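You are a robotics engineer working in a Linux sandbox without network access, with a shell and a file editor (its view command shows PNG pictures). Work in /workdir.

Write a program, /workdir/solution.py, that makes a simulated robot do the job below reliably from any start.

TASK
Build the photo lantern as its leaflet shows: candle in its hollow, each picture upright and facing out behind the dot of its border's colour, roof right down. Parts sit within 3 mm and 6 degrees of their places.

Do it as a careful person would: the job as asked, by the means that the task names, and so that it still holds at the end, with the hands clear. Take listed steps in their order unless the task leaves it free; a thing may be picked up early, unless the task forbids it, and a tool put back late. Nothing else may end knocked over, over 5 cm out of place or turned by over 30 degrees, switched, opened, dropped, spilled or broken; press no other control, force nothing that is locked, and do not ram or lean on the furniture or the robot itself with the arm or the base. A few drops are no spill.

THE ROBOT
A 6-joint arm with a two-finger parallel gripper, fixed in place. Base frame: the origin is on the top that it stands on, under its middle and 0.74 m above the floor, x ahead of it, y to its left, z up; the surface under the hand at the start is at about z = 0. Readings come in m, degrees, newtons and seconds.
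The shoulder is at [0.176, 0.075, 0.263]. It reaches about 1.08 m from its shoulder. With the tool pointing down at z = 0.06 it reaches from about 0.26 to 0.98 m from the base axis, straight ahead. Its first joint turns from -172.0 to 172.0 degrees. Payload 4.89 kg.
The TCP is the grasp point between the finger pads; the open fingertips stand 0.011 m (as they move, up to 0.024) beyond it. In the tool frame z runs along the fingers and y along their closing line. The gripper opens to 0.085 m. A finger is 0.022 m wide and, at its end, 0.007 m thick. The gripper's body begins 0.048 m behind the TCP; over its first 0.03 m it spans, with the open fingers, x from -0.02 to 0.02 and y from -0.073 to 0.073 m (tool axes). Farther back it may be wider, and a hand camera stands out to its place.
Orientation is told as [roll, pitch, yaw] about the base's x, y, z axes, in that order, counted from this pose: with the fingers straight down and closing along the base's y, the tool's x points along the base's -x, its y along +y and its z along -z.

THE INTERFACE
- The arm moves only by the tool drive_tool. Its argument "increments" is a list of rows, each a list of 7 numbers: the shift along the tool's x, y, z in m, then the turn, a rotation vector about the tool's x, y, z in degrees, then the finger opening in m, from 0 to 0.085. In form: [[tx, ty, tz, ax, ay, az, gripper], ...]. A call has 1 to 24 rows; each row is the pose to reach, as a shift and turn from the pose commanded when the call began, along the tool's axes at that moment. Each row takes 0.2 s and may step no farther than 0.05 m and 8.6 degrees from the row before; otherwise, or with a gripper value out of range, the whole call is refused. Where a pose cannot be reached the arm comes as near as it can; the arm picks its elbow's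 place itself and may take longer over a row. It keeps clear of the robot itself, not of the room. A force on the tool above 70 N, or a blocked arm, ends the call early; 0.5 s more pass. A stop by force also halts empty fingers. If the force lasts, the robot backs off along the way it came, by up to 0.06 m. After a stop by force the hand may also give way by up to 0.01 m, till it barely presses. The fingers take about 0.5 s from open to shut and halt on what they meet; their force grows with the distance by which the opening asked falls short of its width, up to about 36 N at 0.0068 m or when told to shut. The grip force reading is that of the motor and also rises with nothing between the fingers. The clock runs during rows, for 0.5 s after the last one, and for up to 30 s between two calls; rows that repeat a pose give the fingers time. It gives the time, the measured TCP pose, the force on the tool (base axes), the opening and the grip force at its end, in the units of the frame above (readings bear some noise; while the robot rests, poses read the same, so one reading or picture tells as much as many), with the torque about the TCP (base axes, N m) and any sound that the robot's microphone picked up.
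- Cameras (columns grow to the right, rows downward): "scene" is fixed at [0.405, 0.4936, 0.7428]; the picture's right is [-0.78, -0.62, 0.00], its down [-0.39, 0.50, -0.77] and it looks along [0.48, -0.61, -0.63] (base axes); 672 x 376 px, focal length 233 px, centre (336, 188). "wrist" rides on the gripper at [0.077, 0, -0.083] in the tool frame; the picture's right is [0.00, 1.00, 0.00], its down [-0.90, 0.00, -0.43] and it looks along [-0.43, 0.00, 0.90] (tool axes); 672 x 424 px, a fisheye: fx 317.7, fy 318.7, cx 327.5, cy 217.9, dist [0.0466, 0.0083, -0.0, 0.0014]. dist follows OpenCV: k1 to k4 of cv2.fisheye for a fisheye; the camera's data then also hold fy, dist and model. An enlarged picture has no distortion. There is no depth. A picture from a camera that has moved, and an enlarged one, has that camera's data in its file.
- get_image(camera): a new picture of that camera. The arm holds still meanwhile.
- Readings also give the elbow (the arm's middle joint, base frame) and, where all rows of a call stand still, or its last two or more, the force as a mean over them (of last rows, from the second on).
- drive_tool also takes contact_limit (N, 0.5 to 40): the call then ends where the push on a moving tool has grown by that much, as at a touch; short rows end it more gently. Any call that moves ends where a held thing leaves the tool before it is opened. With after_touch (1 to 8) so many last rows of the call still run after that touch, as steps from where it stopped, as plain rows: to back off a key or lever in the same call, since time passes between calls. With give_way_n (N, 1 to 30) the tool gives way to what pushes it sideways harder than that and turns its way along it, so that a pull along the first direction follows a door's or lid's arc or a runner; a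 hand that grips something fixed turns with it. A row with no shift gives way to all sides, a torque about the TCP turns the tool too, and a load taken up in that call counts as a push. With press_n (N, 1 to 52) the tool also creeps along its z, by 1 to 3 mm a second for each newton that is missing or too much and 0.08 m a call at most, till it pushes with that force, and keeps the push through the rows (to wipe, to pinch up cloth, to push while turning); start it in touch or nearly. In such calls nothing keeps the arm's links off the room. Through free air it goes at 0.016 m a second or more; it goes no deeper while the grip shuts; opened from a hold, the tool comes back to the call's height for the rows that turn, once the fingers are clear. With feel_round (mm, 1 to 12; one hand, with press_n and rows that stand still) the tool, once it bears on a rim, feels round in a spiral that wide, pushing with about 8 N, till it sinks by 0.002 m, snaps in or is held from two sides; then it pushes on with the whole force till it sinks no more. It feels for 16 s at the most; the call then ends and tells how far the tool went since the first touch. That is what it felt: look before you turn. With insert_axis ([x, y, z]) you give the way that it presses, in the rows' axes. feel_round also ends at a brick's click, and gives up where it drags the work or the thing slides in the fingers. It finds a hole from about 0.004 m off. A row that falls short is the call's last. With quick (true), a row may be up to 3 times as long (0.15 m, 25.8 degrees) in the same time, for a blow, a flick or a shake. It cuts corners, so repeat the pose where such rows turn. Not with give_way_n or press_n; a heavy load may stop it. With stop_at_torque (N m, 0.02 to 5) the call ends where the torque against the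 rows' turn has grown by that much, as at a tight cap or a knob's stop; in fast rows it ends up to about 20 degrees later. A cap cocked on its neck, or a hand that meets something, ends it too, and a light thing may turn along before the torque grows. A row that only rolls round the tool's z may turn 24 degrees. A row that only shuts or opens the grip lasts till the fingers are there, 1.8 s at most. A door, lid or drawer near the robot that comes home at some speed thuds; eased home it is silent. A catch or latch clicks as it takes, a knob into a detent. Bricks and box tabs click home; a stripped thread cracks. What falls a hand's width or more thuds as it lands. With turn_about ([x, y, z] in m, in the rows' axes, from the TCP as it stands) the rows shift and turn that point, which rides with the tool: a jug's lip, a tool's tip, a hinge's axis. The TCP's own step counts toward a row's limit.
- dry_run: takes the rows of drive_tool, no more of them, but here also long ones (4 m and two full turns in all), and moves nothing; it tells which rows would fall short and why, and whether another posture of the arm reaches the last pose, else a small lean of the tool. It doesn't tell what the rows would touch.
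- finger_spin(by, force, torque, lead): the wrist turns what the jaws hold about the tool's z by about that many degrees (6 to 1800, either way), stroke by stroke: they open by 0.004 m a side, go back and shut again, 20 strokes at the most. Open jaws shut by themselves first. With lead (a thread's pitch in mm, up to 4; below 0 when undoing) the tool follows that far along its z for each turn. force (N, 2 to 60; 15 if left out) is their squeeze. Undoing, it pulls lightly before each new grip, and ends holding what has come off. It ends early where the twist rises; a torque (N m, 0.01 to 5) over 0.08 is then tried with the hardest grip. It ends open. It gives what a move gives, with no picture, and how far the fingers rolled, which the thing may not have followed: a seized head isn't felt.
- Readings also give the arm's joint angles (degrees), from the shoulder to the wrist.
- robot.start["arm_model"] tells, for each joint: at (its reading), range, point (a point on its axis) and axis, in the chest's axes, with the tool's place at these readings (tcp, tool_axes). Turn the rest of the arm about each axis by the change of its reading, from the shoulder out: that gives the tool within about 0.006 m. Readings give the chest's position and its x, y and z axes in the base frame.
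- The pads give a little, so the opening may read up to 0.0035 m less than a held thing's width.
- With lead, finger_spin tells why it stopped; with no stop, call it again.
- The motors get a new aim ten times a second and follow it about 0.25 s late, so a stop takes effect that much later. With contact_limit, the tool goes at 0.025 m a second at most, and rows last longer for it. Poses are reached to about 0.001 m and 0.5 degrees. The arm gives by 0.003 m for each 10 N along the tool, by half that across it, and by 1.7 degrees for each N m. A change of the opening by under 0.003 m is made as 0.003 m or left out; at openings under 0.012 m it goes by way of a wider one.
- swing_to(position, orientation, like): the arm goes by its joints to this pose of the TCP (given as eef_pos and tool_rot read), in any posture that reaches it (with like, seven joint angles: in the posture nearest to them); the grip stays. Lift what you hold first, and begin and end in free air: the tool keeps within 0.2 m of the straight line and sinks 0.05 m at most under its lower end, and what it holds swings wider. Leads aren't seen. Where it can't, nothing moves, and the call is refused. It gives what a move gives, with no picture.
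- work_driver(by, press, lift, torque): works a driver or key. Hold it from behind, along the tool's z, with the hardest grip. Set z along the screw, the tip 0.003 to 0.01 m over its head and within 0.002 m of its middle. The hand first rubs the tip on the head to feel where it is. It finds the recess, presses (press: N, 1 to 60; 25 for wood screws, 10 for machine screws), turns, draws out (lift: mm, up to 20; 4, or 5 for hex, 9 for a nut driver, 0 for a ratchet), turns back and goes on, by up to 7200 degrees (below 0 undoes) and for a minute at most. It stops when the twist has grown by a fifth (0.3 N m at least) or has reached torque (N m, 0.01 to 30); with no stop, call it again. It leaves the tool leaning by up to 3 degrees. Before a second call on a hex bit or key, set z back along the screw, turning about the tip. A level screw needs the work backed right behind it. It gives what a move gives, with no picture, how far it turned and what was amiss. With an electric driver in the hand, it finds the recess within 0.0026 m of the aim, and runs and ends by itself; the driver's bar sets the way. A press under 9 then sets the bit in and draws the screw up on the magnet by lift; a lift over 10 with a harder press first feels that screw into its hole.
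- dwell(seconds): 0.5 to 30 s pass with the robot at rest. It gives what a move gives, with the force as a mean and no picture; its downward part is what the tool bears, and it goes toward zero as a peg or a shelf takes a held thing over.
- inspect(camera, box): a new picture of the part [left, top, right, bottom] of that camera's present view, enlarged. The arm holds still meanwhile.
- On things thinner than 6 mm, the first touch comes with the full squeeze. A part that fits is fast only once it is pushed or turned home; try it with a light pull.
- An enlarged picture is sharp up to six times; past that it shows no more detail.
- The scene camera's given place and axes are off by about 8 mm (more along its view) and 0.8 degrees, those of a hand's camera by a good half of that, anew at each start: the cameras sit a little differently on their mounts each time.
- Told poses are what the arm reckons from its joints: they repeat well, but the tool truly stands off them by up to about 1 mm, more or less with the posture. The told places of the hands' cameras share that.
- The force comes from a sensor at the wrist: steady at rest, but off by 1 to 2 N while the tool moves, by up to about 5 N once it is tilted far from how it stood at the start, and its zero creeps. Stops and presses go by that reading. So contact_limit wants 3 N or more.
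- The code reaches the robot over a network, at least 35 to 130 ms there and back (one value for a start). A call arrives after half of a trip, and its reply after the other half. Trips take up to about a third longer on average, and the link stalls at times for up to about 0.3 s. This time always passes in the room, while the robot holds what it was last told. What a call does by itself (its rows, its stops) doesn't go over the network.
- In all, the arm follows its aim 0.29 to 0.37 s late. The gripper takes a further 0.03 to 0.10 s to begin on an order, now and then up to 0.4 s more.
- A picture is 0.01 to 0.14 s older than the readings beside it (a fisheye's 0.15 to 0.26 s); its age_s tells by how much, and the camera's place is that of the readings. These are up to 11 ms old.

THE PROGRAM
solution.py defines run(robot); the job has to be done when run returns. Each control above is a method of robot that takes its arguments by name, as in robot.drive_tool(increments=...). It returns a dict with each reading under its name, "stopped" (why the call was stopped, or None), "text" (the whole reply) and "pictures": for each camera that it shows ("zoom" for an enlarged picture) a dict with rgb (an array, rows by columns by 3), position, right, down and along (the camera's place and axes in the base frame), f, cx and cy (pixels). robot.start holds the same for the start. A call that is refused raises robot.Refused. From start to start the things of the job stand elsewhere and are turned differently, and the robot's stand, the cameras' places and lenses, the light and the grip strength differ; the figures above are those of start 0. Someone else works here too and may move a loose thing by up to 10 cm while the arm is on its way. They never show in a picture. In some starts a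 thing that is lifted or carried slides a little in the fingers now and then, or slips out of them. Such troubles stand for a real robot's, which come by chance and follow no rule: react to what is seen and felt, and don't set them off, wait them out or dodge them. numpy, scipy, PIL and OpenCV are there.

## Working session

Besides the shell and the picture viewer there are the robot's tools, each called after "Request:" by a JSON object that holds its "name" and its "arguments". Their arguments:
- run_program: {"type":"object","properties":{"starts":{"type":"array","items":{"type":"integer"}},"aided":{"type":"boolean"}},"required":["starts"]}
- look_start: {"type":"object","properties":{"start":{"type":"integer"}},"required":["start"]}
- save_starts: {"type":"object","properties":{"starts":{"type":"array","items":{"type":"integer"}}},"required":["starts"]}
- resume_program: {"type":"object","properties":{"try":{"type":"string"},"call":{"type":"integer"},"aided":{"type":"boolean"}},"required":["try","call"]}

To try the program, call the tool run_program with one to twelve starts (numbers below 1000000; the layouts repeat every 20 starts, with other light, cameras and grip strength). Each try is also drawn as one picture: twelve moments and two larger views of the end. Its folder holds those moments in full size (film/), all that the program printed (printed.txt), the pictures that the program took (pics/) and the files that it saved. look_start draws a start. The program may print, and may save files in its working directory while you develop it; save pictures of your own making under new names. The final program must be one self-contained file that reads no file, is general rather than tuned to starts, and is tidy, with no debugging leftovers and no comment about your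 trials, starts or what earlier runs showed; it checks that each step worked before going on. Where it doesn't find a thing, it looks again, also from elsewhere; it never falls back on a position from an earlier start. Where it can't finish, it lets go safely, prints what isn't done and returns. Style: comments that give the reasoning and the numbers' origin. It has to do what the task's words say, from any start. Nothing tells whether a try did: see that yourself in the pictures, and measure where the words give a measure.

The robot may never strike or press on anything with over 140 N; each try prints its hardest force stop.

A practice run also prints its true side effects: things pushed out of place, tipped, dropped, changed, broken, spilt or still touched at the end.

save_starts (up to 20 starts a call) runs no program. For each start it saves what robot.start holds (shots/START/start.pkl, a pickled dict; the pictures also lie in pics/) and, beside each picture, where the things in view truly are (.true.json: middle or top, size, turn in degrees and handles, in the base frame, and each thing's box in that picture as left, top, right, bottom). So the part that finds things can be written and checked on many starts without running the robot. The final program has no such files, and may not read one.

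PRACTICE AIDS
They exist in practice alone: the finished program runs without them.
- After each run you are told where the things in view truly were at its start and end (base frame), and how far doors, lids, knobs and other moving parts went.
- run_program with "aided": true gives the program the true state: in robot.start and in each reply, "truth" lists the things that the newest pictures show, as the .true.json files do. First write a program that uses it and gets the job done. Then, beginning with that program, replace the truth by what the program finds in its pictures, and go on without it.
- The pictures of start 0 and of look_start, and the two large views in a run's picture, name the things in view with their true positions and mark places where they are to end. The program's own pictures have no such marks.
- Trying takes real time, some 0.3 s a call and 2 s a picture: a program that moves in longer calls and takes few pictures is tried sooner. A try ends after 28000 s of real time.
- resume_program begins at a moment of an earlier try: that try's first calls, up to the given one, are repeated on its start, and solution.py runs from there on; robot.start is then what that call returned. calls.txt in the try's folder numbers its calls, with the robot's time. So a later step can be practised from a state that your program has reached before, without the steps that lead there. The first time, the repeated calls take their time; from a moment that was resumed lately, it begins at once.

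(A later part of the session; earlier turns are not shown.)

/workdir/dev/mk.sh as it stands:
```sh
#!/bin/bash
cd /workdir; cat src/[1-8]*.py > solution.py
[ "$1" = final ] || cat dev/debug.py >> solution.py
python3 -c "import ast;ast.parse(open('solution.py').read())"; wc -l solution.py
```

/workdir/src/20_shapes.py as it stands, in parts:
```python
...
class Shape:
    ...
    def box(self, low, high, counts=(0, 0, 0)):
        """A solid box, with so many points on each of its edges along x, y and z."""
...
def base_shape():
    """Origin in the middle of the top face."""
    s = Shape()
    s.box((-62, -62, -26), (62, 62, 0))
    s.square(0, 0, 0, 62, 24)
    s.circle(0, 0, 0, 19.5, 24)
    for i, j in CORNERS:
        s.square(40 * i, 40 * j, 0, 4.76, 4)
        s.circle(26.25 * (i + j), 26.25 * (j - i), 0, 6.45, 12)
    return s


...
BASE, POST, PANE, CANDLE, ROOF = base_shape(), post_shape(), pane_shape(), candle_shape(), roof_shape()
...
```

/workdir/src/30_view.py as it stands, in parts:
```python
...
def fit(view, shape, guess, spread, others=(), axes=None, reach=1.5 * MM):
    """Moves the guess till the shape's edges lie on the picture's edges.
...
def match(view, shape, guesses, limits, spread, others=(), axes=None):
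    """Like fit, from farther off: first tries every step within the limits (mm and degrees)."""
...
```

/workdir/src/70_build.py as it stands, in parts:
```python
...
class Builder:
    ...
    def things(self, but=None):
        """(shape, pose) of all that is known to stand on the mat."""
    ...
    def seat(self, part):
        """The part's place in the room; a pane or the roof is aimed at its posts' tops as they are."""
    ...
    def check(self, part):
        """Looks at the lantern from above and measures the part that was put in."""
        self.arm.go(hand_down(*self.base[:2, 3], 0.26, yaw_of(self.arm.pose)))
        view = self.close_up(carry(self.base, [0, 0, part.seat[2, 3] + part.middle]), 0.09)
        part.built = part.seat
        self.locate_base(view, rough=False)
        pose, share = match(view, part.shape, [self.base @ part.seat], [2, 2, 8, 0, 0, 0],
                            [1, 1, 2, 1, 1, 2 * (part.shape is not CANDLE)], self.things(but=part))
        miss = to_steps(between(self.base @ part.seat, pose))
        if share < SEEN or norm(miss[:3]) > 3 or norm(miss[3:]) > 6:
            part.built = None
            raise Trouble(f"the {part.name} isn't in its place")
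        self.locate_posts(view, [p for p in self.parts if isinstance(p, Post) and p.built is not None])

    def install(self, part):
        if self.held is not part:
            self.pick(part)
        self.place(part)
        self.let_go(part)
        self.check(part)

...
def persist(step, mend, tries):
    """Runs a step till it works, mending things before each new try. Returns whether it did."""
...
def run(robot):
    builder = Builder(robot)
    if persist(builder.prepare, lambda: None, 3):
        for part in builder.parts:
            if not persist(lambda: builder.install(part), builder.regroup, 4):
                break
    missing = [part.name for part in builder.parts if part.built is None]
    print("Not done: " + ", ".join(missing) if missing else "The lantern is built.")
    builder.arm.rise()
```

```bash
cd /workdir; cat dev/debug.py dev/lib.py dev/m.py; cat runs/017_start0/log.txt | cut -c1-200
```

```text
# ======== development hooks ========
import pickle,sys,traceback
np.set_printoptions(suppress=True,linewidth=200,precision=2)
_log=open('log.txt','w'); _st=dict(n=0,b=None,clock=0,depth=0)
def LOG(*a): print('%6.1f'%_st['clock'],*a,file=_log); _log.flush()
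_names={id(v):k for k,v in dict(BASE=BASE,POST=POST,PANE=PANE,CANDLE=CANDLE,ROOF=ROOF).items()}
def _draw(view,shape,pose,others):
    if not hasattr(view,'tag'): view.tag='x'
    im=_ims.setdefault(view.tag,view.rgb[...,::-1].astype(np.uint8).copy())
    for u in view.outline(shape,pose,others)[1]: cv2.circle(im,tuple(np.int32(u*16)),14,(255,0,255),-1,cv2.LINE_AA,4)
    cv2.imwrite('v%s.jpg'%view.tag,im,[cv2.IMWRITE_JPEG_QUALITY,88])
_ims={}
_wv=Cameras.wrist_view
def wv(self,p):
    v=_wv(self,p); _st['n']+=1; v.tag='%03d'%_st['n']; _ims.clear()
    cv2.imwrite('v%s.jpg'%v.tag,p['rgb'][...,::-1],[cv2.IMWRITE_JPEG_QUALITY,88])
    pickle.dump(dict(tool=v.tool,focal=v.focal,centre=v.centre,dist=v.dist,width=self.arm.width,mount=self.mount),open('v%s.pkl'%v.tag,'wb')); return v
Cameras.wrist_view=wv
def _wrapfit(f,name):
    def g(view,shape,guess,*a,**k):
        _st['depth']+=1
        try: pose,share=f(view,shape,guess,*a,**k)
        finally: _st['depth']-=1
        if not _st['depth']:
            g0=guess[0] if name=='match' else guess; a2=a[1:] if name=='match' else a
            oth=a2[1] if len(a2)>1 else (); ax=a2[2] if len(a2)>2 and a2[2] is not None else g0
            d=to_steps(between(ax,pose@np.linalg.inv(g0)@ax))
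            LOG('   ',name,getattr(view,'tag',''),sys._getframe(1).f_code.co_name,_names.get(id(shape)),d,'share %.2f'%share,'n',len(view.outline(shape,pose,oth)[0])); _draw(view,shape,pose,oth)
        return pose,share
    return g
fit=_wrapfit(fit,'fit'); match=_wrapfit(match,'match')
_drive=Arm.drive
def drive(self,poses,**o):
    r=_drive(self,poses,**o); _st['clock']=self.reading['clock']; l=self.reading
    extra=[x for x in l['text'].split('\n') if 'sound' in x or 'heard' in x or 'went' in x]
    if r or o or extra: LOG('      drive',sys._getframe(2).f_code.co_name,o,'left',to_steps(between(self.pose,poses[-1])),'F',l['force'],'w',l['grip_width'],(r or '')[:110],extra)
    return r
Arm.drive=drive
def _wrapm(name):
    f=getattr(Builder,name)
    def g(self,*a,**k):
        _st['b']=self; LOG(name,*[x.name for x in a if isinstance(x,Part)])
        if name=='lower': LOG('    aim error',to_steps(between(self.seat(a[0]),self.arm.pose@self.grip)))
        try: r=f(self,*a,**k)
        except Trouble as e: LOG('  !! TROUBLE in',name,e,'at',to_steps(self.arm.pose)[:3]); raise
        if name=='lower': LOG('    height %.1f'%(self.height(a[0])*1000),to_steps(between(self.seat(a[0]),self.arm.pose@self.grip)))
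        if name=='pick': LOG('    grip',to_steps(self.grip@np.linalg.inv(between(turn(z=0),np.eye(4))))[:3],'w',self.arm.width,'lean %.1f'%(180-lean(self.arm.pose)),'j7',self.arm.reading['joint angles'][-1])
        if name=='calibrate': LOG('    mount',to_steps(between(self.cameras.told_mount,self.cameras.mount)),'base',to_steps(self.base))
        if name=='survey': LOG('    base',to_steps(self.base),[(p.name,None if p.pose is None else to_steps(p.pose).round().tolist()) for p in self.parts if p.built is None])
        return r
    setattr(Builder,name,g)
for _n in 'find_base calibrate survey pick place lower let_go check regroup'.split(): _wrapm(_n)
import glob,pickle,json,sys,time
for _f in sorted(glob.glob('/workdir/src/[1-8]*.py')): exec(compile(open(_f).read(),_f,'exec'))
np.set_printoptions(suppress=True,linewidth=170,precision=2)
def picpose(p):
    T=np.eye(4); u,_,v=np.linalg.svd(np.array([p['right'],p['down'],p['along']]).T); T[:3,:3]=u@v; T[:3,3]=p['position']; return T
def load(i):
    s=pickle.load(open(f'/workdir/shots/{i}/start.pkl','rb')); T={}
    for c in ['scene','wrist']:
        for t in json.load(open(f'/workdir/shots/{i}/pics/000_{c}.true.json'))['things']: T[(t['name'],tuple(t['centre']))]=t
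    return s,list(T.values())
def named(T,n): return [t for t in T if n in t['name']]
def tile(ims,cols):
    rows=[np.hstack(ims[i:i+cols]) for i in range(0,len(ims),cols)]; W=max(r.shape[1] for r in rows)
    return np.vstack([np.pad(r,((0,0),(0,W-r.shape[1]),(0,0))) for r in rows])
def save(name,rgb): cv2.imwrite('/workdir/view/'+name,np.clip(rgb,0,255).astype(np.uint8)[...,::-1])
TOLD=shift(0.077, 0, -0.0835) @ turn(y=-25.5) @ turn(z=90)
def unpack(d,mount=None):
    mount=TOLD if mount is None else mount
    p=dict(rgb=d['rgb'],f=d['focal'][0],fy=d['focal'][1],cx=d['centre'][0],cy=d['centre'][1],dist=d['dist'],model='fisheye' if d['dist'] is not None else None)
    return View(p,d['tool']@mount,[(hand_shape(d['width']),d['tool'])],d['tool'])
def datas():
    for f in sorted(glob.glob('/workdir/runs/01[23]_*/data.pkl'),key=lambda f:int(f.split('start')[1].split('/')[0])):
        D=pickle.load(open(f,'rb')); D['truth']=list({(t['name'],tuple(t['centre'])):t for t in D['truth']}.values()); D['n']=int(f.split('start')[1].split('/')[0]); yield D
import sys,cv2,glob,numpy as np
# usage: m.py out cols height files...
out,cols,h=sys.argv[1],int(sys.argv[2]),int(sys.argv[3])
fs=sys.argv[4:]
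ims=[]
for f in fs:
    im=cv2.imread(f); s=h/im.shape[0]
    im=cv2.resize(im,None,fx=s,fy=s,interpolation=cv2.INTER_CUBIC if s>1 else cv2.INTER_AREA)
    cv2.putText(im,f.split('/')[-1][:-4],(4,18),0,0.6,(0,0,255),2)
    ims.append(im)
rows=[np.hstack(ims[i:i+cols]) for i in range(0,len(ims),cols)]
W=max(r.shape[1] for r in rows)
cv2.imwrite(out,np.vstack([np.pad(r,((0,0),(0,W-r.shape[1]),(0,0))) for r in rows]))
   0.0 find_base
   4.0     match 003 find_base BASE [ 2.55 -0.85 -2.97 -0.43  0.43 -0.92] share 1.00 n 232
   4.0 calibrate
  10.9     match 004 calibrate BASE [ 2.66 -2.51 -3.29  0.64 -0.04 -0.01] share 1.00 n 232
  10.9     fit 004 calibrate BASE [-0. -0.  0.  0. -0. -0.] share 1.00 n 232
  14.0     match 005 calibrate BASE [ 3.8  -0.08 -2.82  0.46  0.42  0.14] share 1.00 n 231
  14.0     fit 005 calibrate BASE [ 0. -0. -0.  0.  0. -0.] share 1.00 n 231
  17.4     match 006 calibrate BASE [ 3.33  0.17 -2.28  0.06  0.65 -0.11] share 1.00 n 232
  17.4     fit 006 calibrate BASE [ 0. -0.  0.  0.  0. -0.] share 1.00 n 232
  20.6     match 007 calibrate BASE [ 1.71 -0.19 -3.71 -0.41  0.45 -0.3 ] share 1.00 n 231
  20.6     fit 007 calibrate BASE [ 0. -0. -0. -0.  0. -0.] share 1.00 n 231
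  23.7     match 008 calibrate BASE [-0.84 -0.78 -3.59 -0.63 -0.03  0.05] share 1.00 n 232
  23.7     fit 008 calibrate BASE [ 0.  0. -0. -0. -0. -0.] share 1.00 n 232
  27.2     match 009 calibrate BASE [-1.08 -0.59 -2.72 -0.46 -0.41 -0.28] share 1.00 n 232
  27.2     fit 009 calibrate BASE [-0. -0.  0. -0. -0. -0.] share 1.00 n 232
  30.6     match 010 calibrate BASE [-0.81 -3.95 -2.34  0.08 -0.66  0.14] share 1.00 n 232
  30.6     fit 010 calibrate BASE [-0. -0. -0.  0. -0. -0.] share 1.00 n 232
  30.6     mount [-3.73  3.86 -1.91  0.14  0.62  0.26] base [480.08   9.15  35.16   0.     0.    47.07]
  30.6 survey
  44.7     base [480.08   9.15  35.16   0.     0.    47.07] [('candle', [560.0, 164.0, 9.0, 0.0, 0.0, 0.0]), ('post 1', [674.0, 134.0, 23.0, 0.0, 0.0, -45.0]), ('post 2', [746.0, 206.0, 23.0, 0.0, 0.0
  44.7 pick candle
  65.8     match 015 locate CANDLE [ 0.29 -2.32 -1.03 -0.01  0.01  0.  ] share 0.78 n 58
  68.1     match 016 locate CANDLE [-0.24 -0.2   0.98 -0.01  0.01 -0.  ] share 0.69 n 58
  71.8       drive pick {'contact_limit': 6} left [ 0.11 -0.12  0.05  0.09 -0.27  0.4 ] F [-1.0, -0.2, 0.4] w 0.056  []
  76.3     grip [ 0.   -0.3  30.25] w 0.038 lean 0.3 j7 -56.6
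  76.3 place candle
  81.3     match 017 locate_held CANDLE [ 0.12  0.38 -0.22  0.   -0.24  0.  ] share 0.85 n 47
  81.3     match 018 locate_base BASE [ 0.4  -0.02  0.43 -0.   -0.01  0.08] share 1.00 n 232
  83.9     match 019 locate_held CANDLE [ 0.44 -0.1   0.25 -0.03 -1.17 -0.  ] share 0.70 n 47
  83.9     match 019 locate_base BASE [-0.33 -0.3  -0.95  0.01  0.   -0.05] share 1.00 n 163
  88.8 lower candle
  88.8     aim error [   0.05   -0.06    9.09   -0.08    0.39 -119.8 ]
  90.8       drive lower {'contact_limit': 5} left [-0.05 -0.24  5.79  0.    0.    0.  ] F [-0.2, 0.7, 0.2] w 0.038 stopped in row 7: the force on the tool changed by as much as was asked; the command
  90.8     height 0.8 [   0.33   -0.07    0.79   -0.08    0.39 -119.8 ]
  90.8 let_go candle
  93.9 check candle
  95.5     match 020 locate_base BASE [-0.12  0.44  0.62  0.   -0.    0.02] share 1.00 n 215
  95.5     match 020 check CANDLE [ 0.46 -0.42 -2.59  0.81  0.38  0.  ] share 0.97 n 40
  95.5 pick post 1
  99.9     match 021 locate POST [-2.8   1.09  0.5   0.24  0.05 -0.15] share 0.84 n 122
 101.9     match 022 locate POST [-0.02 -0.51  0.37 -0.07 -0.02  0.15] share 0.89 n 114
 107.8       drive pick {'contact_limit': 6} left [ 0.18 -0.5  -0.67  0.07  0.14  0.1 ] F [-0.3, 0.2, 0.2] w 0.0364  []
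 114.6     grip [  0.78  -0.69 100.43] w 0.014 lean 0.3 j7 -45.0
 114.6 place post 1
 119.6     match 023 locate_held POST [ 0.83  0.6  -0.24  0.05 -0.17  0.16] share 0.97 n 93
 119.6     match 024 locate_base BASE [ 0.36 -0.29 -0.08 -0.01 -0.01  0.01] share 0.99 n 179
 121.9     match 025 locate_held POST [-0.5   0.05  0.58  0.02  0.17 -0.1 ] share 0.96 n 93
 121.9     match 025 locate_base BASE [-0.13  0.03 -0.04 -0.01  0.    0.  ] share 1.00 n 115
 123.4 lower post 1
 123.4     aim error [  -0.21    0.29   14.2    -0.21    0.37 -179.99]
 125.9       drive lower {'contact_limit': 5} left [ 0.49 -0.33  5.5  -0.   -0.1   0.  ] F [-0.8, 0.6, 1.2] w 0.014 stopped in row 10: the force on the tool changed by as much as was asked; the comman
 125.9     height 0.5 [   0.12   -0.04    0.5    -0.21    0.52 -179.99]
 125.9 let_go post 1
 129.0 check post 1
 130.4     match 026 locate_base BASE [-0.37  0.1  -0.04  0.    0.   -0.02] share 1.00 n 189
 130.4     match 026 check POST [ 0.09 -0.08  1.16 -0.13 -0.03  0.19] share 0.99 n 170
 130.4     fit 026 locate_posts POST [ 0.03 -0.02  0.01  0.02  0.13  0.13] share 0.96 n 156
 130.4 pick post 2
 135.3     match 027 locate POST [-2.79  6.92  0.18  0.21  0.07 -0.11] share 0.90 n 122
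 137.3     match 028 locate POST [ 0.12 -0.12  0.64 -0.04 -0.06  0.08] share 0.85 n 114
 143.2       drive pick {'contact_limit': 6} left [ 0.18 -0.06 -0.01 -0.11 -0.06 -0.28] F [-0.2, 0.2, 0.6] w 0.036  []
 146.5     grip [  0.25   0.13 100.09] w 0.014 lean 0.1 j7 -38.7
 146.5 place post 2
 151.2     match 029 locate_held POST [ 0.33  0.08  3.04  0.06  0.22 -0.17] share 0.91 n 93
 151.2     match 030 locate_base BASE [ 0.55  0.29  0.56  0.   -0.03 -0.02] share 1.00 n 175
 153.4     match 031 locate_held POST [-0.15  0.01  0.21  0.01  0.09 -0.15] share 0.86 n 94
 153.4     match 031 locate_base BASE [-0.63 -0.4  -0.25 -0.   -0.01 -0.01] share 1.00 n 132
 155.1 lower post 2
 155.1     aim error [  0.13   0.18  13.96   0.14  -0.25 -90.29]
 157.6       drive lower {'contact_limit': 5} left [ 0.25  0.51  4.85 -0.   -0.   -0.  ] F [-0.6, -0.2, 0.7] w 0.014 stopped in row 9: the force on the tool changed by as much as was asked; the comman
 157.6     height -0.1 [  0.32  -0.32  -0.14   0.14  -0.25 -90.29]
 157.6 let_go post 2
 160.7 check post 2
 162.1     match 032 locate_base BASE [ 0.39  0.23 -0.26  0.   -0.    0.01] share 1.00 n 165
 162.1     match 032 check POST [ 0.15 -0.39  0.68  0.09 -0.04 -0.27] share 0.92 n 154
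 162.1     fit 032 locate_posts POST [ 0.08 -0.21  0.02  0.02 -0.22  0.15] share 0.99 n 146
 162.1     fit 032 locate_posts POST [ 0.22 -0.25  0.03  0.1  -0.02 -0.26] share 0.90 n 154
 162.1 pick post 3
 167.5     match 033 locate POST [ 1.54  6.47  1.14  0.16 -0.13  0.14] share 0.96 n 171
 169.5     match 034 locate POST [-0.12 -0.63 -0.45 -0.06 -0.01 -0.14] share 0.90 n 114
 173.3       drive pick {'contact_limit': 6} left [ 0.63 -0.31 -0.29 -0.4  -0.03  0.1 ] F [-0.3, 0.1, 0.2] w 0.036  []
 177.7     grip [ -0.24  -0.38 100.01] w 0.014 lean 0.4 j7 41.3
 177.7 place post 3
 181.6     match 035 locate_held POST [ 0.    0.    0.13 -0.35 -0.03 -0.1 ] share 0.91 n 94
 181.6     match 036 locate_base BASE [ 0.16 -0.37  0.54 -0.   -0.    0.04] share 1.00 n 172
 183.9     match 037 locate_held POST [-0.17  0.02  0.2   0.05  0.04  0.07] share 0.97 n 93
 183.9     match 037 locate_base BASE [-0.31  0.29 -0.32  0.   -0.   -0.03] share 1.00 n 164
 188.6 lower post 3
 188.6     aim error [ -0.18   0.46  14.5    0.22   0.06 -89.87]
 191.1       drive lower {'contact_limit': 5} left [ 0.64 -0.33  4.9   0.    0.   -0.  ] F [-0.1, -0.1, 1.0] w 0.014 stopped in row 10: the force on the tool changed by as much as was asked; the comma
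 191.1     height -0.1 [  0.15  -0.19  -0.1    0.22   0.06 -89.87]
 191.1 let_go post 3
 194.2 check post 3
 195.6     match 038 locate_base BASE [ 0.27  0.21 -0.36  0.   -0.    0.02] share 1.00 n 149
 195.6     match 038 check POST [ 0.09 -0.1   0.06  0.04 -0.06  0.16] share 0.95 n 147
 195.6     fit 038 locate_posts POST [ 0.03  0.1   0.02  0.02  0.04 -0.15] share 0.92 n 156
 195.6     fit 038 locate_posts POST [ 0.06  0.02  0.01 -0.03 -0.08 -0.04] share 0.96 n 138
 195.6     fit 038 locate_posts POST [ 0.11 -0.03  0.01  0.09 -0.07  0.14] share 0.95 n 147
 195.6 pick post 4
 199.8     match 039 locate POST [ 1.77  8.46  0.8   0.2  -0.08  0.08] share 0.88 n 171
 201.8     match 040 locate POST [-0.06 -0.52  0.02 -0.1  -0.06 -0.07] share 0.90 n 115
 207.7       drive pick {'contact_limit': 6} left [ 0.22  0.24 -0.22  0.1  -0.14 -0.01] F [-0.4, -0.2, 0.1] w 0.036  []
 211.2     grip [-0.27  0.68 99.78] w 0.014 lean 0.3 j7 48.6
 211.2 place post 4
 215.2     match 041 locate_held POST [ 0.3  -0.12  0.09  0.37  0.   -0.09] share 0.96 n 93
 215.2     match 042 locate_base BASE [ 0.06 -0.41  0.02 -0.   -0.   -0.02] share 1.00 n 148
 217.6     match 043 locate_held POST [-0.09 -0.01  0.08  0.02  0.03 -0.  ] share 0.95 n 93
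 217.6     match 043 locate_base BASE [-0.59  0.42  0.2  -0.   -0.01  0.03] share 1.00 n 136
 220.4 lower post 4
 220.4     aim error [  0.23   0.    14.24   0.24   0.22 -90.23]
 222.7       drive lower {'contact_limit': 5} left [-0.19  0.27  5.24  0.    0.1   0.  ] F [0.0, 0.0, 0.6] w 0.014 stopped in row 9: the force on the tool changed by as much as was asked; the commande
 222.7     height 0.2 [ -0.05  -0.02   0.24   0.16   0.14 -90.23]
 222.7 let_go post 4
 225.8 check post 4
 227.3     match 044 locate_base BASE [-0.03 -0.35  0.11  0.    0.   -0.01] share 1.00 n 122
 227.3     match 044 check POST [-0.38  0.73  1.61 -0.24 -0.03 -0.01] share 0.83 n 161
 227.3     fit 044 locate_posts POST [-0.    0.03  0.02 -0.05  0.13 -0.03] share 0.92 n 156
 227.3     fit 044 locate_posts POST [ 0.03  0.01  0.01 -0.04  0.12  0.  ] share 0.94 n 143
 227.3     fit 044 locate_posts POST [ 0.03  0.01  0.01 -0.09  0.09 -0.06] share 0.95 n 143
 227.3     fit 044 locate_posts POST [-0.11 -0.01  0.02 -0.18 -0.   -0.23] share 0.83 n 146
 227.3 pick blue pane
 232.6     match 045 locate PANE [-1.1   0.86  0.23 -0.25  0.01 -0.07] share 0.95 n 49
 234.5     match 046 locate PANE [ 0.83 -1.77  0.52 -1.36  0.04 -0.05] share 0.69 n 72
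 239.1       drive pick {'contact_limit': 6} left [-0.16  0.22 -0.21  0.29  0.05  0.02] F [-0.5, 0.2, 0.0] w 0.028  []
 242.6     grip [ 0.03 -0.34 97.69] w 0.0024 lean 1.9 j7 68.2
 242.6 place blue pane
 247.2     match 047 locate_held PANE [ 0.27 -0.15  0.15 -0.37 -0.28 -0.36] share 0.93 n 70
 247.2     match 048 locate_base BASE [ 0.08 -0.08  0.08  0.    0.   -0.01] share 1.00 n 125
 249.0     match 049 locate_held PANE [-0.19 -0.01  0.46 -0.02  0.07  0.  ] share 0.85 n 71
 249.0     match 049 locate_base BASE [ 0.39  0.25 -0.08  0.    0.    0.01] share 1.00 n 133
 249.0     fit 049 locate_posts POST [ 0.   -0.01  0.01  0.05  0.07  0.07] share 1.00 n 49
 249.0     fit 049 locate_posts POST [ 0.   -0.01 -0.    0.01  0.02 -0.28] share 0.96 n 24
 251.6 lower blue pane
 251.6     aim error [  0.14  -0.41 113.58  -0.11  -0.14  -0.03]
 254.5       drive lower {'contact_limit': 5} left [-0.38  0.77  0.58  0.1   0.   -0.  ] F [-0.3, 0.0, 0.0] w 0.0024  []
 258.8       drive lower {'contact_limit': 5} left [ 0.84  0.45 -0.42 -0.1  -0.   -0.  ] F [-0.1, -0.2, 0.4] w 0.0024  []
 260.5       drive lower {'contact_limit': 5} left [-0.21 -0.5   4.98 -0.   -0.    0.  ] F [-0.1, -0.4, 1.3] w 0.0024 stopped in row 6: the force on the tool changed by as much as was asked; the comma
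 260.5     height -0.0 [-0.12  0.31 -0.02 -0.11 -0.14 -0.03]
 260.5 let_go blue pane
 263.6 check blue pane
 265.1     match 050 locate_base BASE [-0.1   0.01 -0.09  0.    0.   -0.01] share 1.00 n 110
 265.1     match 050 check PANE [ 2.    1.97 -8.81 -0.08 -0.01 -0.24] share 1.00 n 28
 265.1   !! TROUBLE in check the blue pane isn't in its place at [480.6   9.3 260.5]
 265.1 regroup
 267.8 survey
 279.8     base [480.08   9.21  35.24   0.     0.    47.11] [('blue pane', [452.0, 38.0, 9.0, 0.0, 0.0, 50.0]), ('orange pane', [407.0, -181.0, 9.0, 0.0, 0.0, 45.0]), ('green pane', [326.0, -100.0, 9.
 279.8 pick blue pane
 289.8     match 055 locate PANE [ 5.01  1.16  0.04  0.14 -0.   -3.04] share 1.00 n 40
 291.7     match 056 locate PANE [-0.   -0.69  0.01 -0.4  -0.   -0.08] share 0.62 n 32
 297.5       drive pick {'contact_limit': 6} left [-0.24  0.51 -0.05  0.05  0.2  -0.29] F [0.0, 0.3, 0.3] w 0.028  []
 301.0     grip [ 0.1   0.41 98.05] w 0.0024 lean 0.4 j7 -60.8
 301.0 place blue pane
 304.0     match 057 locate_held PANE [  0.6    0.22 -13.77   0.19   2.    -0.19] share 0.94 n 70
 304.0     match 058 locate_base BASE [ 0.34  0.09  0.32  0.   -0.01 -0.01] share 1.00 n 122
 305.8     match 059 locate_held PANE [ 0.59 -0.02 -1.41 -0.04 -0.23 -0.09] share 0.97 n 69
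 305.8     match 059 locate_base BASE [-0.4   0.13 -0.38  0.   -0.   -0.01] share 0.99 n 129
 305.8     fit 059 locate_posts POST [ 0.   -0.01  0.    0.26  0.08  0.26] share 0.08 n 39
 305.8     fit 059 locate_posts POST [-0.01  0.04  0.   -0.21 -0.28  1.77] share 0.88 n 59
 310.7 lower blue pane
 310.7     aim error [  0.67   0.65 113.83   0.69   0.17  -0.33]
 313.5       drive lower {'contact_limit': 5} left [-0.06  0.06  0.43  0.   -0.    0.  ] F [-0.2, 0.0, 0.4] w 0.0024  []
 317.8       drive lower {'contact_limit': 5} left [ 0.12  0.71 -0.27  0.   -0.    0.  ] F [0.2, -0.8, 0.2] w 0.0024  []
 319.6       drive lower {'contact_limit': 5} left [ 0.36 -0.48 -0.19  0.    0.1   0.  ] F [0.1, 0.6, 0.7] w 0.0024  []
 319.6     height -5.2 [ 1.23  0.35 -5.18  0.69  0.07 -0.33]
 324.2     match 060 locate_held PANE [ 0.32  0.09 -0.71 -0.02 -0.14 -0.17] share 0.99 n 70
 324.2     match 060 locate_base BASE [ 0.16 -0.46  0.04  0.   -0.01  0.07] share 1.00 n 122
 324.2     fit 060 locate_posts POST [ 0.01 -0.04  0.01 -0.13  0.48  0.6 ] share 0.21 n 34
 324.2     fit 060 locate_posts POST [-0.02  0.05 -0.    0.01 -0.16 -0.74] share 0.87 n 55
 328.0 lower blue pane
 328.0     aim error [ -0.22   0.14 113.97   0.1    0.13  -0.15]
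 330.4       drive lower {'contact_limit': 5} left [ 0.03  0.3   8.48 -0.   -0.   -0.  ] F [0.1, 0.0, 0.7] w 0.0024 stopped in row 9: the force on the tool changed by as much as was asked; the command
 330.4     height 101.5 [ -0.45  -0.2  101.47   0.1    0.13  -0.15]
 347.7       drive g {'press_n': 8, 'feel_round': 3} left [ 1.61 -1.15 -2.34 -0.   -0.6  -0.2 ] F [0.5, 0.2, 7.8] w 0.0024  ['the tool went since the first touch: [0.0003, 0.002, -0.0021]']
 350.0     match 061 locate_held PANE [-1.59  0.02 -0.59  0.01  2.65 -0.04] share 0.99 n 68
 350.0     match 061 locate_base BASE [-0.21 -0.02 -0.08  0.   -0.    0.  ] share 0.99 n 124
 350.0     fit 061 locate_posts POST [-0.01 -0.02 -0.01  0.47 -0.41  0.1 ] share 0.36 n 22
 350.0     fit 061 locate_posts POST [ 0.01  0.01  0.01  0.07 -0.03 -0.06] share 0.90 n 50
 352.8 lower blue pane
 352.8     aim error [ -0.17  -0.22 113.76  -0.01  -0.12   0.12]
 355.2       drive lower {'contact_limit': 5} left [ 0.98  0.54  9.11  0.   -0.1  -0.  ] F [0.1, -0.1, 0.9] w 0.0024 stopped in row 9: the force on the tool changed by as much as was asked; the comman
 355.2     height 102.2 [ -0.05  -0.79 102.16  -0.01  -0.02   0.12]
 372.6       drive g {'press_n': 8, 'feel_round': 3} left [-1.74  1.12 -5.71 -0.03 -1.5  -0.4 ] F [0.2, 0.4, 6.2] w 0.0024  ['the tool went since the first touch: [-0.0006, -0.0015, -0.0056]']
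 375.1     match 062 locate_held PANE [-3.28 -0.03 -2.32  0.02  6.03 -0.01] share 1.00 n 66
 375.1     match 062 locate_base BASE [ 0.09  0.6   0.02  0.   -0.01  0.01] share 0.99 n 127
 375.1     fit 062 locate_posts POST [-0.01  0.28 -0.   -0.6  -0.07 -0.46] share 0.34 n 74
 375.1     fit 062 locate_posts POST [-0.01 -0.01  0.01  0.18  0.16 -0.44] share 0.89 n 80
 379.0 lower blue pane
 379.0     aim error [ -0.02  -0.23 113.62  -0.03   0.11   0.01]
 381.9       drive lower {'contact_limit': 5} left [ 0.65 -0.26 -0.41 -0.   -0.    0.  ] F [0.3, -0.9, -0.2] w 0.0024  []
 386.1       drive lower {'contact_limit': 5} left [ 0.5   0.3   0.43 -0.   -0.    0.  ] F [-0.2, -0.5, -0.5] w 0.0024  []
 388.0       drive lower {'contact_limit': 5} left [ 0.23 -0.06 -0.74 -0.    0.1   0.  ] F [0.0, -0.6, 0.3] w 0.0024  []
 388.0     height -5.7 [ 1.6  -0.21 -5.68 -0.03  0.01  0.01]
 391.4   !! TROUBLE in place the blue pane doesn't go in at [449.7  35.1 233.4]
 391.4 regroup
 392.7 survey
 406.2     base [479.83   9.43  35.15   0.     0.    47.17] [('blue pane', [455.0, 42.0, 9.0, -0.0, -0.0, 47.0]), ('orange pane', [407.0, -181.0, 9.0, 0.0, 0.0, 45.0]), ('green pane', [323.0, -103.0, 
 406.2 place blue pane
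 419.6     match 067 locate_held PANE [-0.91  0.08  1.94  0.05  0.59 -0.03] share 0.97 n 68
 419.6     match 068 locate_base BASE [-0.38 -0.08 -0.25  0.   -0.    0.08] share 1.00 n 133
 421.4     match 069 locate_held PANE [ 0.25  0.01 -0.56 -0.02 -0.18 -0.02] share 0.97 n 66
 421.4     match 069 locate_base BASE [-0.04  0.65  0.1   0.01 -0.01  0.04] share 1.00 n 126
 421.4     fit 069 locate_posts POST [-0.    0.11 -0.   -0.67 -0.07 -0.94] share 0.28 n 86
 421.4     fit 069 locate_posts POST [-0.09  0.08  0.03  0.1   0.11  0.47] share 0.63 n 111
 424.2 lower blue pane
 424.2     aim error [ -0.21   0.24 114.07   0.03  -0.28   0.2 ]
 427.1       drive lower {'contact_limit': 5} left [-0.06  0.84  0.59  0.    0.    0.  ] F [0.1, -0.8, 0.0] w 0.0024  []
 431.4       drive lower {'contact_limit': 5} left [ 0.31 -0.98 -0.1   0.    0.2   0.  ] F [0.9, 0.3, 0.1] w 0.0024  []
 433.2       drive lower {'contact_limit': 5} left [ 0.68  0.52  0.25 -0.08  0.3   0.1 ] F [2.6, 2.2, 2.1] w 0.0024  []
 433.2     height -4.6 [ 1.24 -0.28 -4.6  -0.07 -0.78  0.28]
 437.7     match 070 locate_held PANE [ 0.19 -0.03 -0.35 -0.01 -0.12  0.02] share 0.98 n 66
 437.7     match 070 locate_base BASE [-1.37 -0.41  0.35  0.   -0.01  0.72] share 1.00 n 129
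 437.7     fit 070 locate_posts POST [ 0.01  0.3  -0.   -0.13 -0.05 -1.32] share 0.33 n 85
 437.7     fit 070 locate_posts POST [-0.07 -0.01  0.   -0.13 -0.18 -0.42] share 0.94 n 111
 442.7 lower blue pane
 442.7     aim error [  0.27  -0.05 114.7    0.05   0.1    0.12]
 444.8       drive lower {'contact_limit': 5} left [ 1.88  0.23 10.02  0.   -0.   -0.  ] F [0.3, -0.9, 0.7] w 0.0024 stopped in row 8: the force on the tool changed by as much as was asked; the comman
 444.8     height 103.2 [  0.26  -0.33 103.2    0.05   0.1    0.12]
 457.5       drive g {'press_n': 8, 'feel_round': 3} left [  2.14   0.37 -13.29   0.07  -8.4    0.55] F [0.4, -0.1, 0.8] w 0.0024 stopped in row 3: it sank and bears again, or is held from two sides; 
 460.2     match 071 locate_held PANE [-0.92 -0.19  8.66 -0.27  3.31  0.28] share 0.87 n 67
 460.2     match 071 locate_base BASE [-0.14  0.21 -0.28  0.01 -0.01  0.02] share 1.00 n 125
 460.2     fit 071 locate_posts POST [-0.01  0.1  -0.01 -0.15 -0.42 -1.62] share 0.33 n 80
 460.2     fit 071 locate_posts POST [ 0.01 -0.17 -0.    0.02  0.18 -0.01] share 0.94 n 108
 461.8 lower blue pane
 461.8     aim error [ -0.18  -0.37 114.2    0.08   0.11   0.17]
 464.7       drive lower {'contact_limit': 5} left [ 0.01 -0.35 -0.32 -0.02 -0.   -0.1 ] F [0.4, -1.0, -0.2] w 0.0024  []
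 465.8       drive lower {'contact_limit': 5} left [20.29  0.21 81.71  0.   -0.    0.  ] F [-0.2, -1.0, -0.5] w 0.0024 stopped in row 3: the force on the tool changed by as much as was asked; the comm
 465.8     height 90.2 [-0.17 -0.24 90.2   0.08  0.11  0.07]
 483.0       drive g {'press_n': 8, 'feel_round': 3} left [ 1.84  0.97 -7.05  0.18 -0.2   1.55] F [0.5, -0.7, 7.1] w 0.0024  ['the tool went since the first touch: [0.0016, 0.0019, -0.006]']
 485.7     match 072 locate_held PANE [-2.76 -0.07  2.72 -0.08  4.71  0.16] share 0.94 n 65
 485.7     match 072 locate_base BASE [-0.02 -0.36  0.1   0.   -0.01  0.02] share 1.00 n 121
 485.7     fit 072 locate_posts POST [ 0.    0.21 -0.    0.16 -0.15 -1.39] share 0.33 n 81
 485.7     fit 072 locate_posts POST [-0.04 -0.02  0.   -0.02 -0.11  0.01] share 0.98 n 108
 488.6 lower blue pane
 488.6     aim error [ -0.01  -0.5  113.75   0.11  -0.17  -0.1 ]
 491.4       drive lower {'contact_limit': 5} left [-0.16  0.13  0.   -0.    0.   -0.  ] F [0.3, -1.1, -0.4] w 0.0024  []
 492.8       drive lower {'contact_limit': 5} left [25.91 -0.   74.79 -0.    0.   -0.  ] F [0.0, -1.2, -1.1] w 0.0024 stopped in row 4: the force on the tool changed by as much as was asked; the comma
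 492.8     height 85.2 [-0.01 -0.5  85.15  0.11 -0.17 -0.1 ]
 510.1       drive g {'press_n': 8, 'feel_round': 3} left [ 3.25  2.64 -9.07 -0.16 -1.09  1.62] F [0.4, -1.2, 0.1] w 0.0024 stopped in row 3: it sank and bears again, or is held from two sides; the co
 512.0   !! TROUBLE in place the blue pane doesn't go in at [448.6  29.4 243.4]
 512.0 regroup
 513.3 survey
 527.0     base [478.51   8.    35.17   0.     0.    48.04] [('blue pane', [455.0, 42.0, 9.0, -0.0, -0.0, 47.0]), ('orange pane', [406.0, -182.0, 9.0, 0.0, 0.0, 45.0]), ('green pane', [325.0, -101.0, 
 527.0 place blue pane
 527.0   !! TROUBLE in place the blue pane's place is out of reach at [564.6  58.9 379.8]
```

```bash
cd /workdir/runs/017_start0; python3 ../../dev/m.py ../../view/a.png 3 520 v049.jpg v050.jpg v044.jpg v046.jpg v020.jpg v025.jpg; cat printed.txt | tail -20
```

```text
the blue pane isn't in its place
the blue pane doesn't go in
the blue pane doesn't go in
the blue pane's place is out of reach
Not done: blue pane, orange pane, green pane, red pane, roof
```

View /workdir/view/a.png

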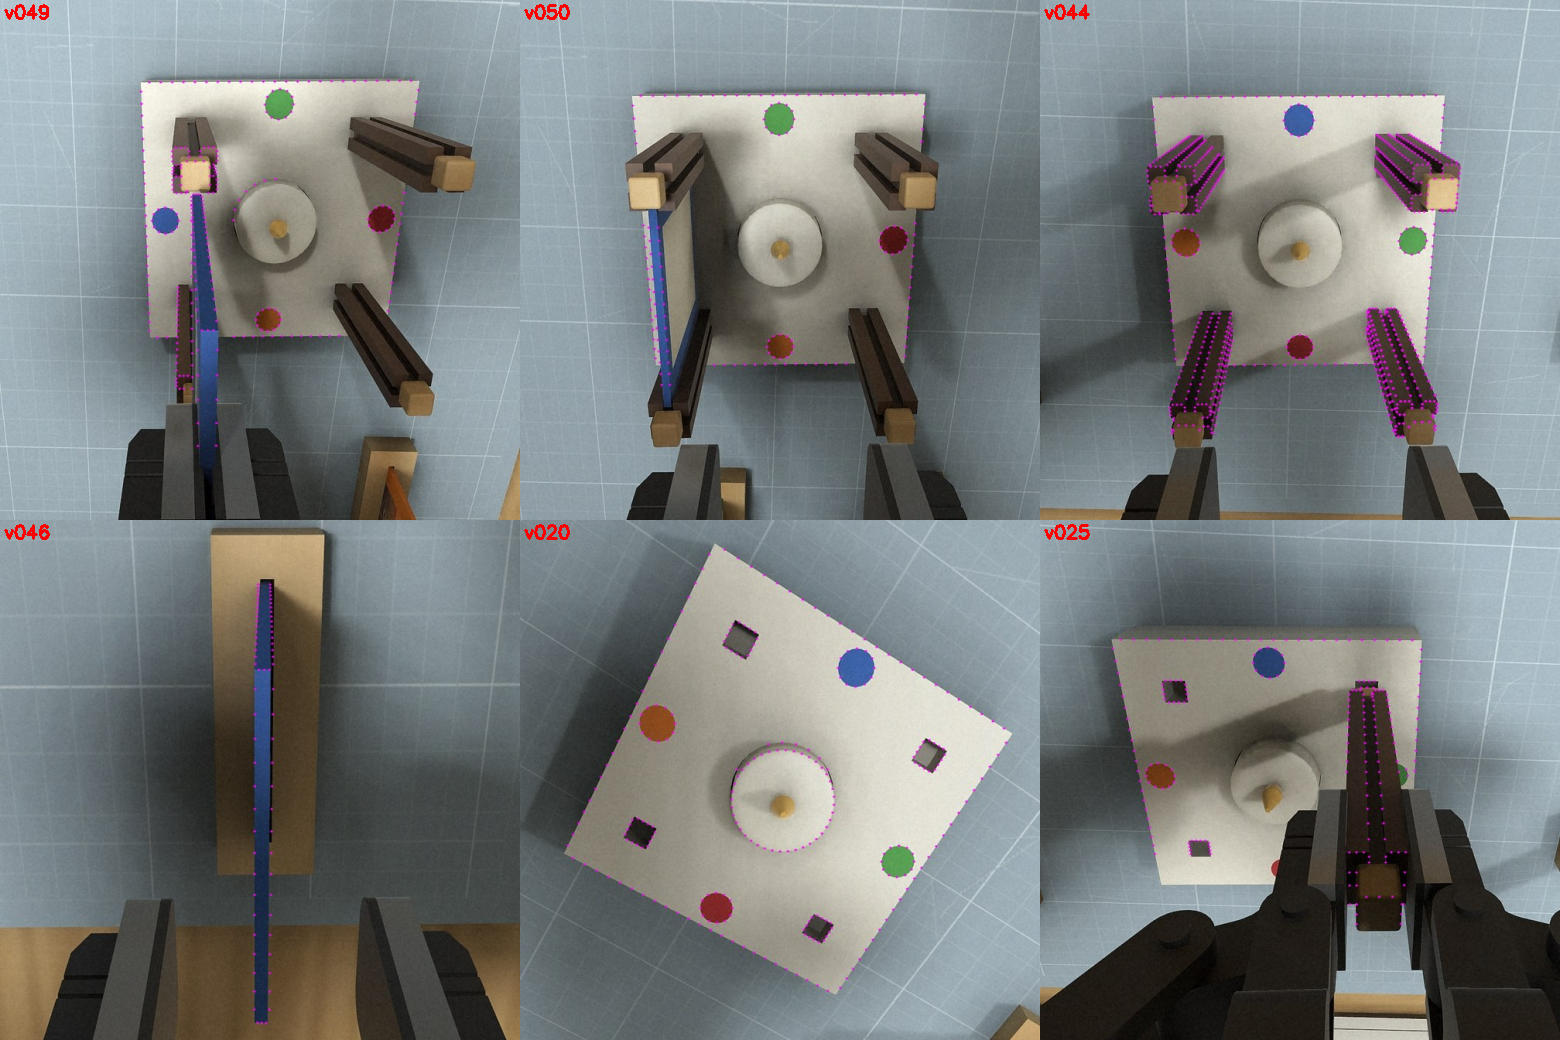

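```bash
cd /workdir; python3 - <<'E'
import re
p='src/20_shapes.py'; s=open(p).read()
s=s.replace("    s.box((-62, -62, -26), (62, 62, 0))\n","    s.box((-62, -62, -26), (62, 62, -1.5))      # a little low, so as not to hide what stands on it\n")
open(p,'w').write(s)
p='src/70_build.py'; s=open(p).read()
s=s.replace("""        pose, share = match(view, part.shape, [self.base @ part.seat], [2, 2, 8, 0, 0, 0],
                            [1, 1, 2, 1, 1, 2 * (part.shape is not CANDLE)], self.things(but=part))
""","""        pose, share = fit(view, part.shape, self.seat(part), [0.5, 0.5, 1, 0.5, 0.5, 1], self.things(but=part))
""")
s=s.replace("if not persist(lambda: builder.install(part), builder.regroup, 4):","if not persist(lambda: builder.install(part), builder.regroup, 1):")
open(p,'w').write(s)
E
dev/mk.sh
```

```text
1211 solution.py
```

Request:
{"name": "run_program", "arguments": {"starts": [0,1]}}

```text
start 0: the program ran to its end; ended at 318 s after 259 calls; force stops 0; side effects: none; picture: runs/018_start0/film.png
truly, at the start (base frame, m): plaster lantern base middle [0.48, 0.009, 0.022], turned 47.0 degrees; battery candle middle [0.56, 0.161, 0.027], turned -50.0 degrees; grooved post middle [0.749, 0.213, 0.073], turned -135.0 degrees; grooved post middle [0.711, 0.175, 0.073], turned -135.0 degrees; grooved post middle [0.672, 0.136, 0.073], turned -135.0 degrees; grooved post middle [0.634, 0.098, 0.073], turned -135.0 degrees; lake pane middle [0.323, -0.268, 0.058], turned -135.0 degrees; sunset pane middle [0.408, -0.183, 0.058], turned -135.0 degrees; daisy pane middle [0.326, -0.101, 0.058], turned -135.0 degrees; poppy pane middle [0.241, -0.186, 0.058], turned -135.0 degrees; lantern roof middle [0.603, 0.244, 0.043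], turned -135.0 degrees; photo lantern leaflet middle [0.701, -0.186, 0.133], turned -136.0 degrees
truly, at the end (base frame, m): plaster lantern base middle [0.48, 0.009, 0.022], turned 47.0 degrees; battery candle middle [0.48, 0.01, 0.047], turned -129.0 degrees; grooved post middle [0.433, -0.002, 0.096], turned -133.0 degrees; grooved post middle [0.537, 0.011, 0.085], turned -43.0 degrees; grooved post middle [0.478, 0.066, 0.085], turned 137.0 degrees; grooved post middle [0.547, -0.106, 0.016], turned -132.0 degrees; lake pane middle [0.451, 0.037, 0.084], turned -133.0 degrees; sunset pane middle [0.463, -0.029, 0.084], turned -43.0 degrees; daisy pane middle [0.326, -0.101, 0.058], turned -135.0 degrees; poppy pane middle [0.241, -0.186, 0.058], turned -135.0 degrees; lantern roof middle [0.671, 0.258, 0.043], turned -132.0 degrees; photo lantern project board middle [0.479, 0.007, 0.013], turned -135.0 degrees; photo lantern leaflet middle [0.701, -0.186, 0.133], turned -136.0 degrees
the orange pane isn't in its place
Not done: orange pane, green pane, red pane, roof

start 1: the program ran to its end; ended at 303 s after 251 calls; force stops 0; side effects: lantern sunset is still touched; picture: runs/018_start1/film.png
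truly, at the start (base frame, m): plaster lantern base middle [0.418, -0.357, 0.022], turned -109.0 degrees; battery candle middle [0.59, -0.261, 0.027], turned 31.0 degrees; grooved post middle [0.78, -0.379, 0.073], turned -180.0 degrees; grooved post middle [0.726, -0.379, 0.073], turned -180.0 degrees; grooved post middle [0.672, -0.379, 0.073], turned -180.0 degrees; grooved post middle [0.618, -0.379, 0.073], turned -180.0 degrees; lake pane middle [0.139, -0.417, 0.058], turned -180.0 degrees; sunset pane middle [0.259, -0.417, 0.058], turned -180.0 degrees; daisy pane middle [0.259, -0.302, 0.058], turned -180.0 degrees; poppy pane middle [0.139, -0.302, 0.058], turned -180.0 degrees; lantern roof middle [0.699, -0.254, 0.043], turned -180.0 degrees; photo lantern project board middle [0.444, -0.334, 0.013], turned -180.0 degrees
truly, at the end (base frame, m): plaster lantern base middle [0.418, -0.357, 0.022], turned -109.0 degrees; battery candle middle [0.418, -0.356, 0.047], turned 12.0 degrees; grooved post middle [0.469, -0.332, 0.085], turned 72.0 degrees; grooved post middle [0.393, -0.307, 0.085], turned 161.0 degrees; grooved post middle [0.443, -0.408, 0.085], turned 161.0 degrees; grooved post middle [0.367, -0.382, 0.085], turned -109.0 degrees; lake pane middle [0.456, -0.37, 0.084], turned 71.0 degrees; sunset pane middle [0.43, -0.32, 0.251], turned 161.0 degrees; daisy pane middle [0.259, -0.302, 0.058], turned 180.0 degrees; poppy pane middle [0.139, -0.302, 0.058], turned 180.0 degrees; lantern roof middle [0.699, -0.254, 0.043], turned 180.0 degrees; photo lantern project board middle [0.444, -0.334, 0.013], turned 180.0 degrees; photo lantern leaflet middle [0.444, -0.619, 0.133], turned -180.0 degrees
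the orange pane can't be made out in the fingers
Not done: orange pane, green pane, red pane, roof
```

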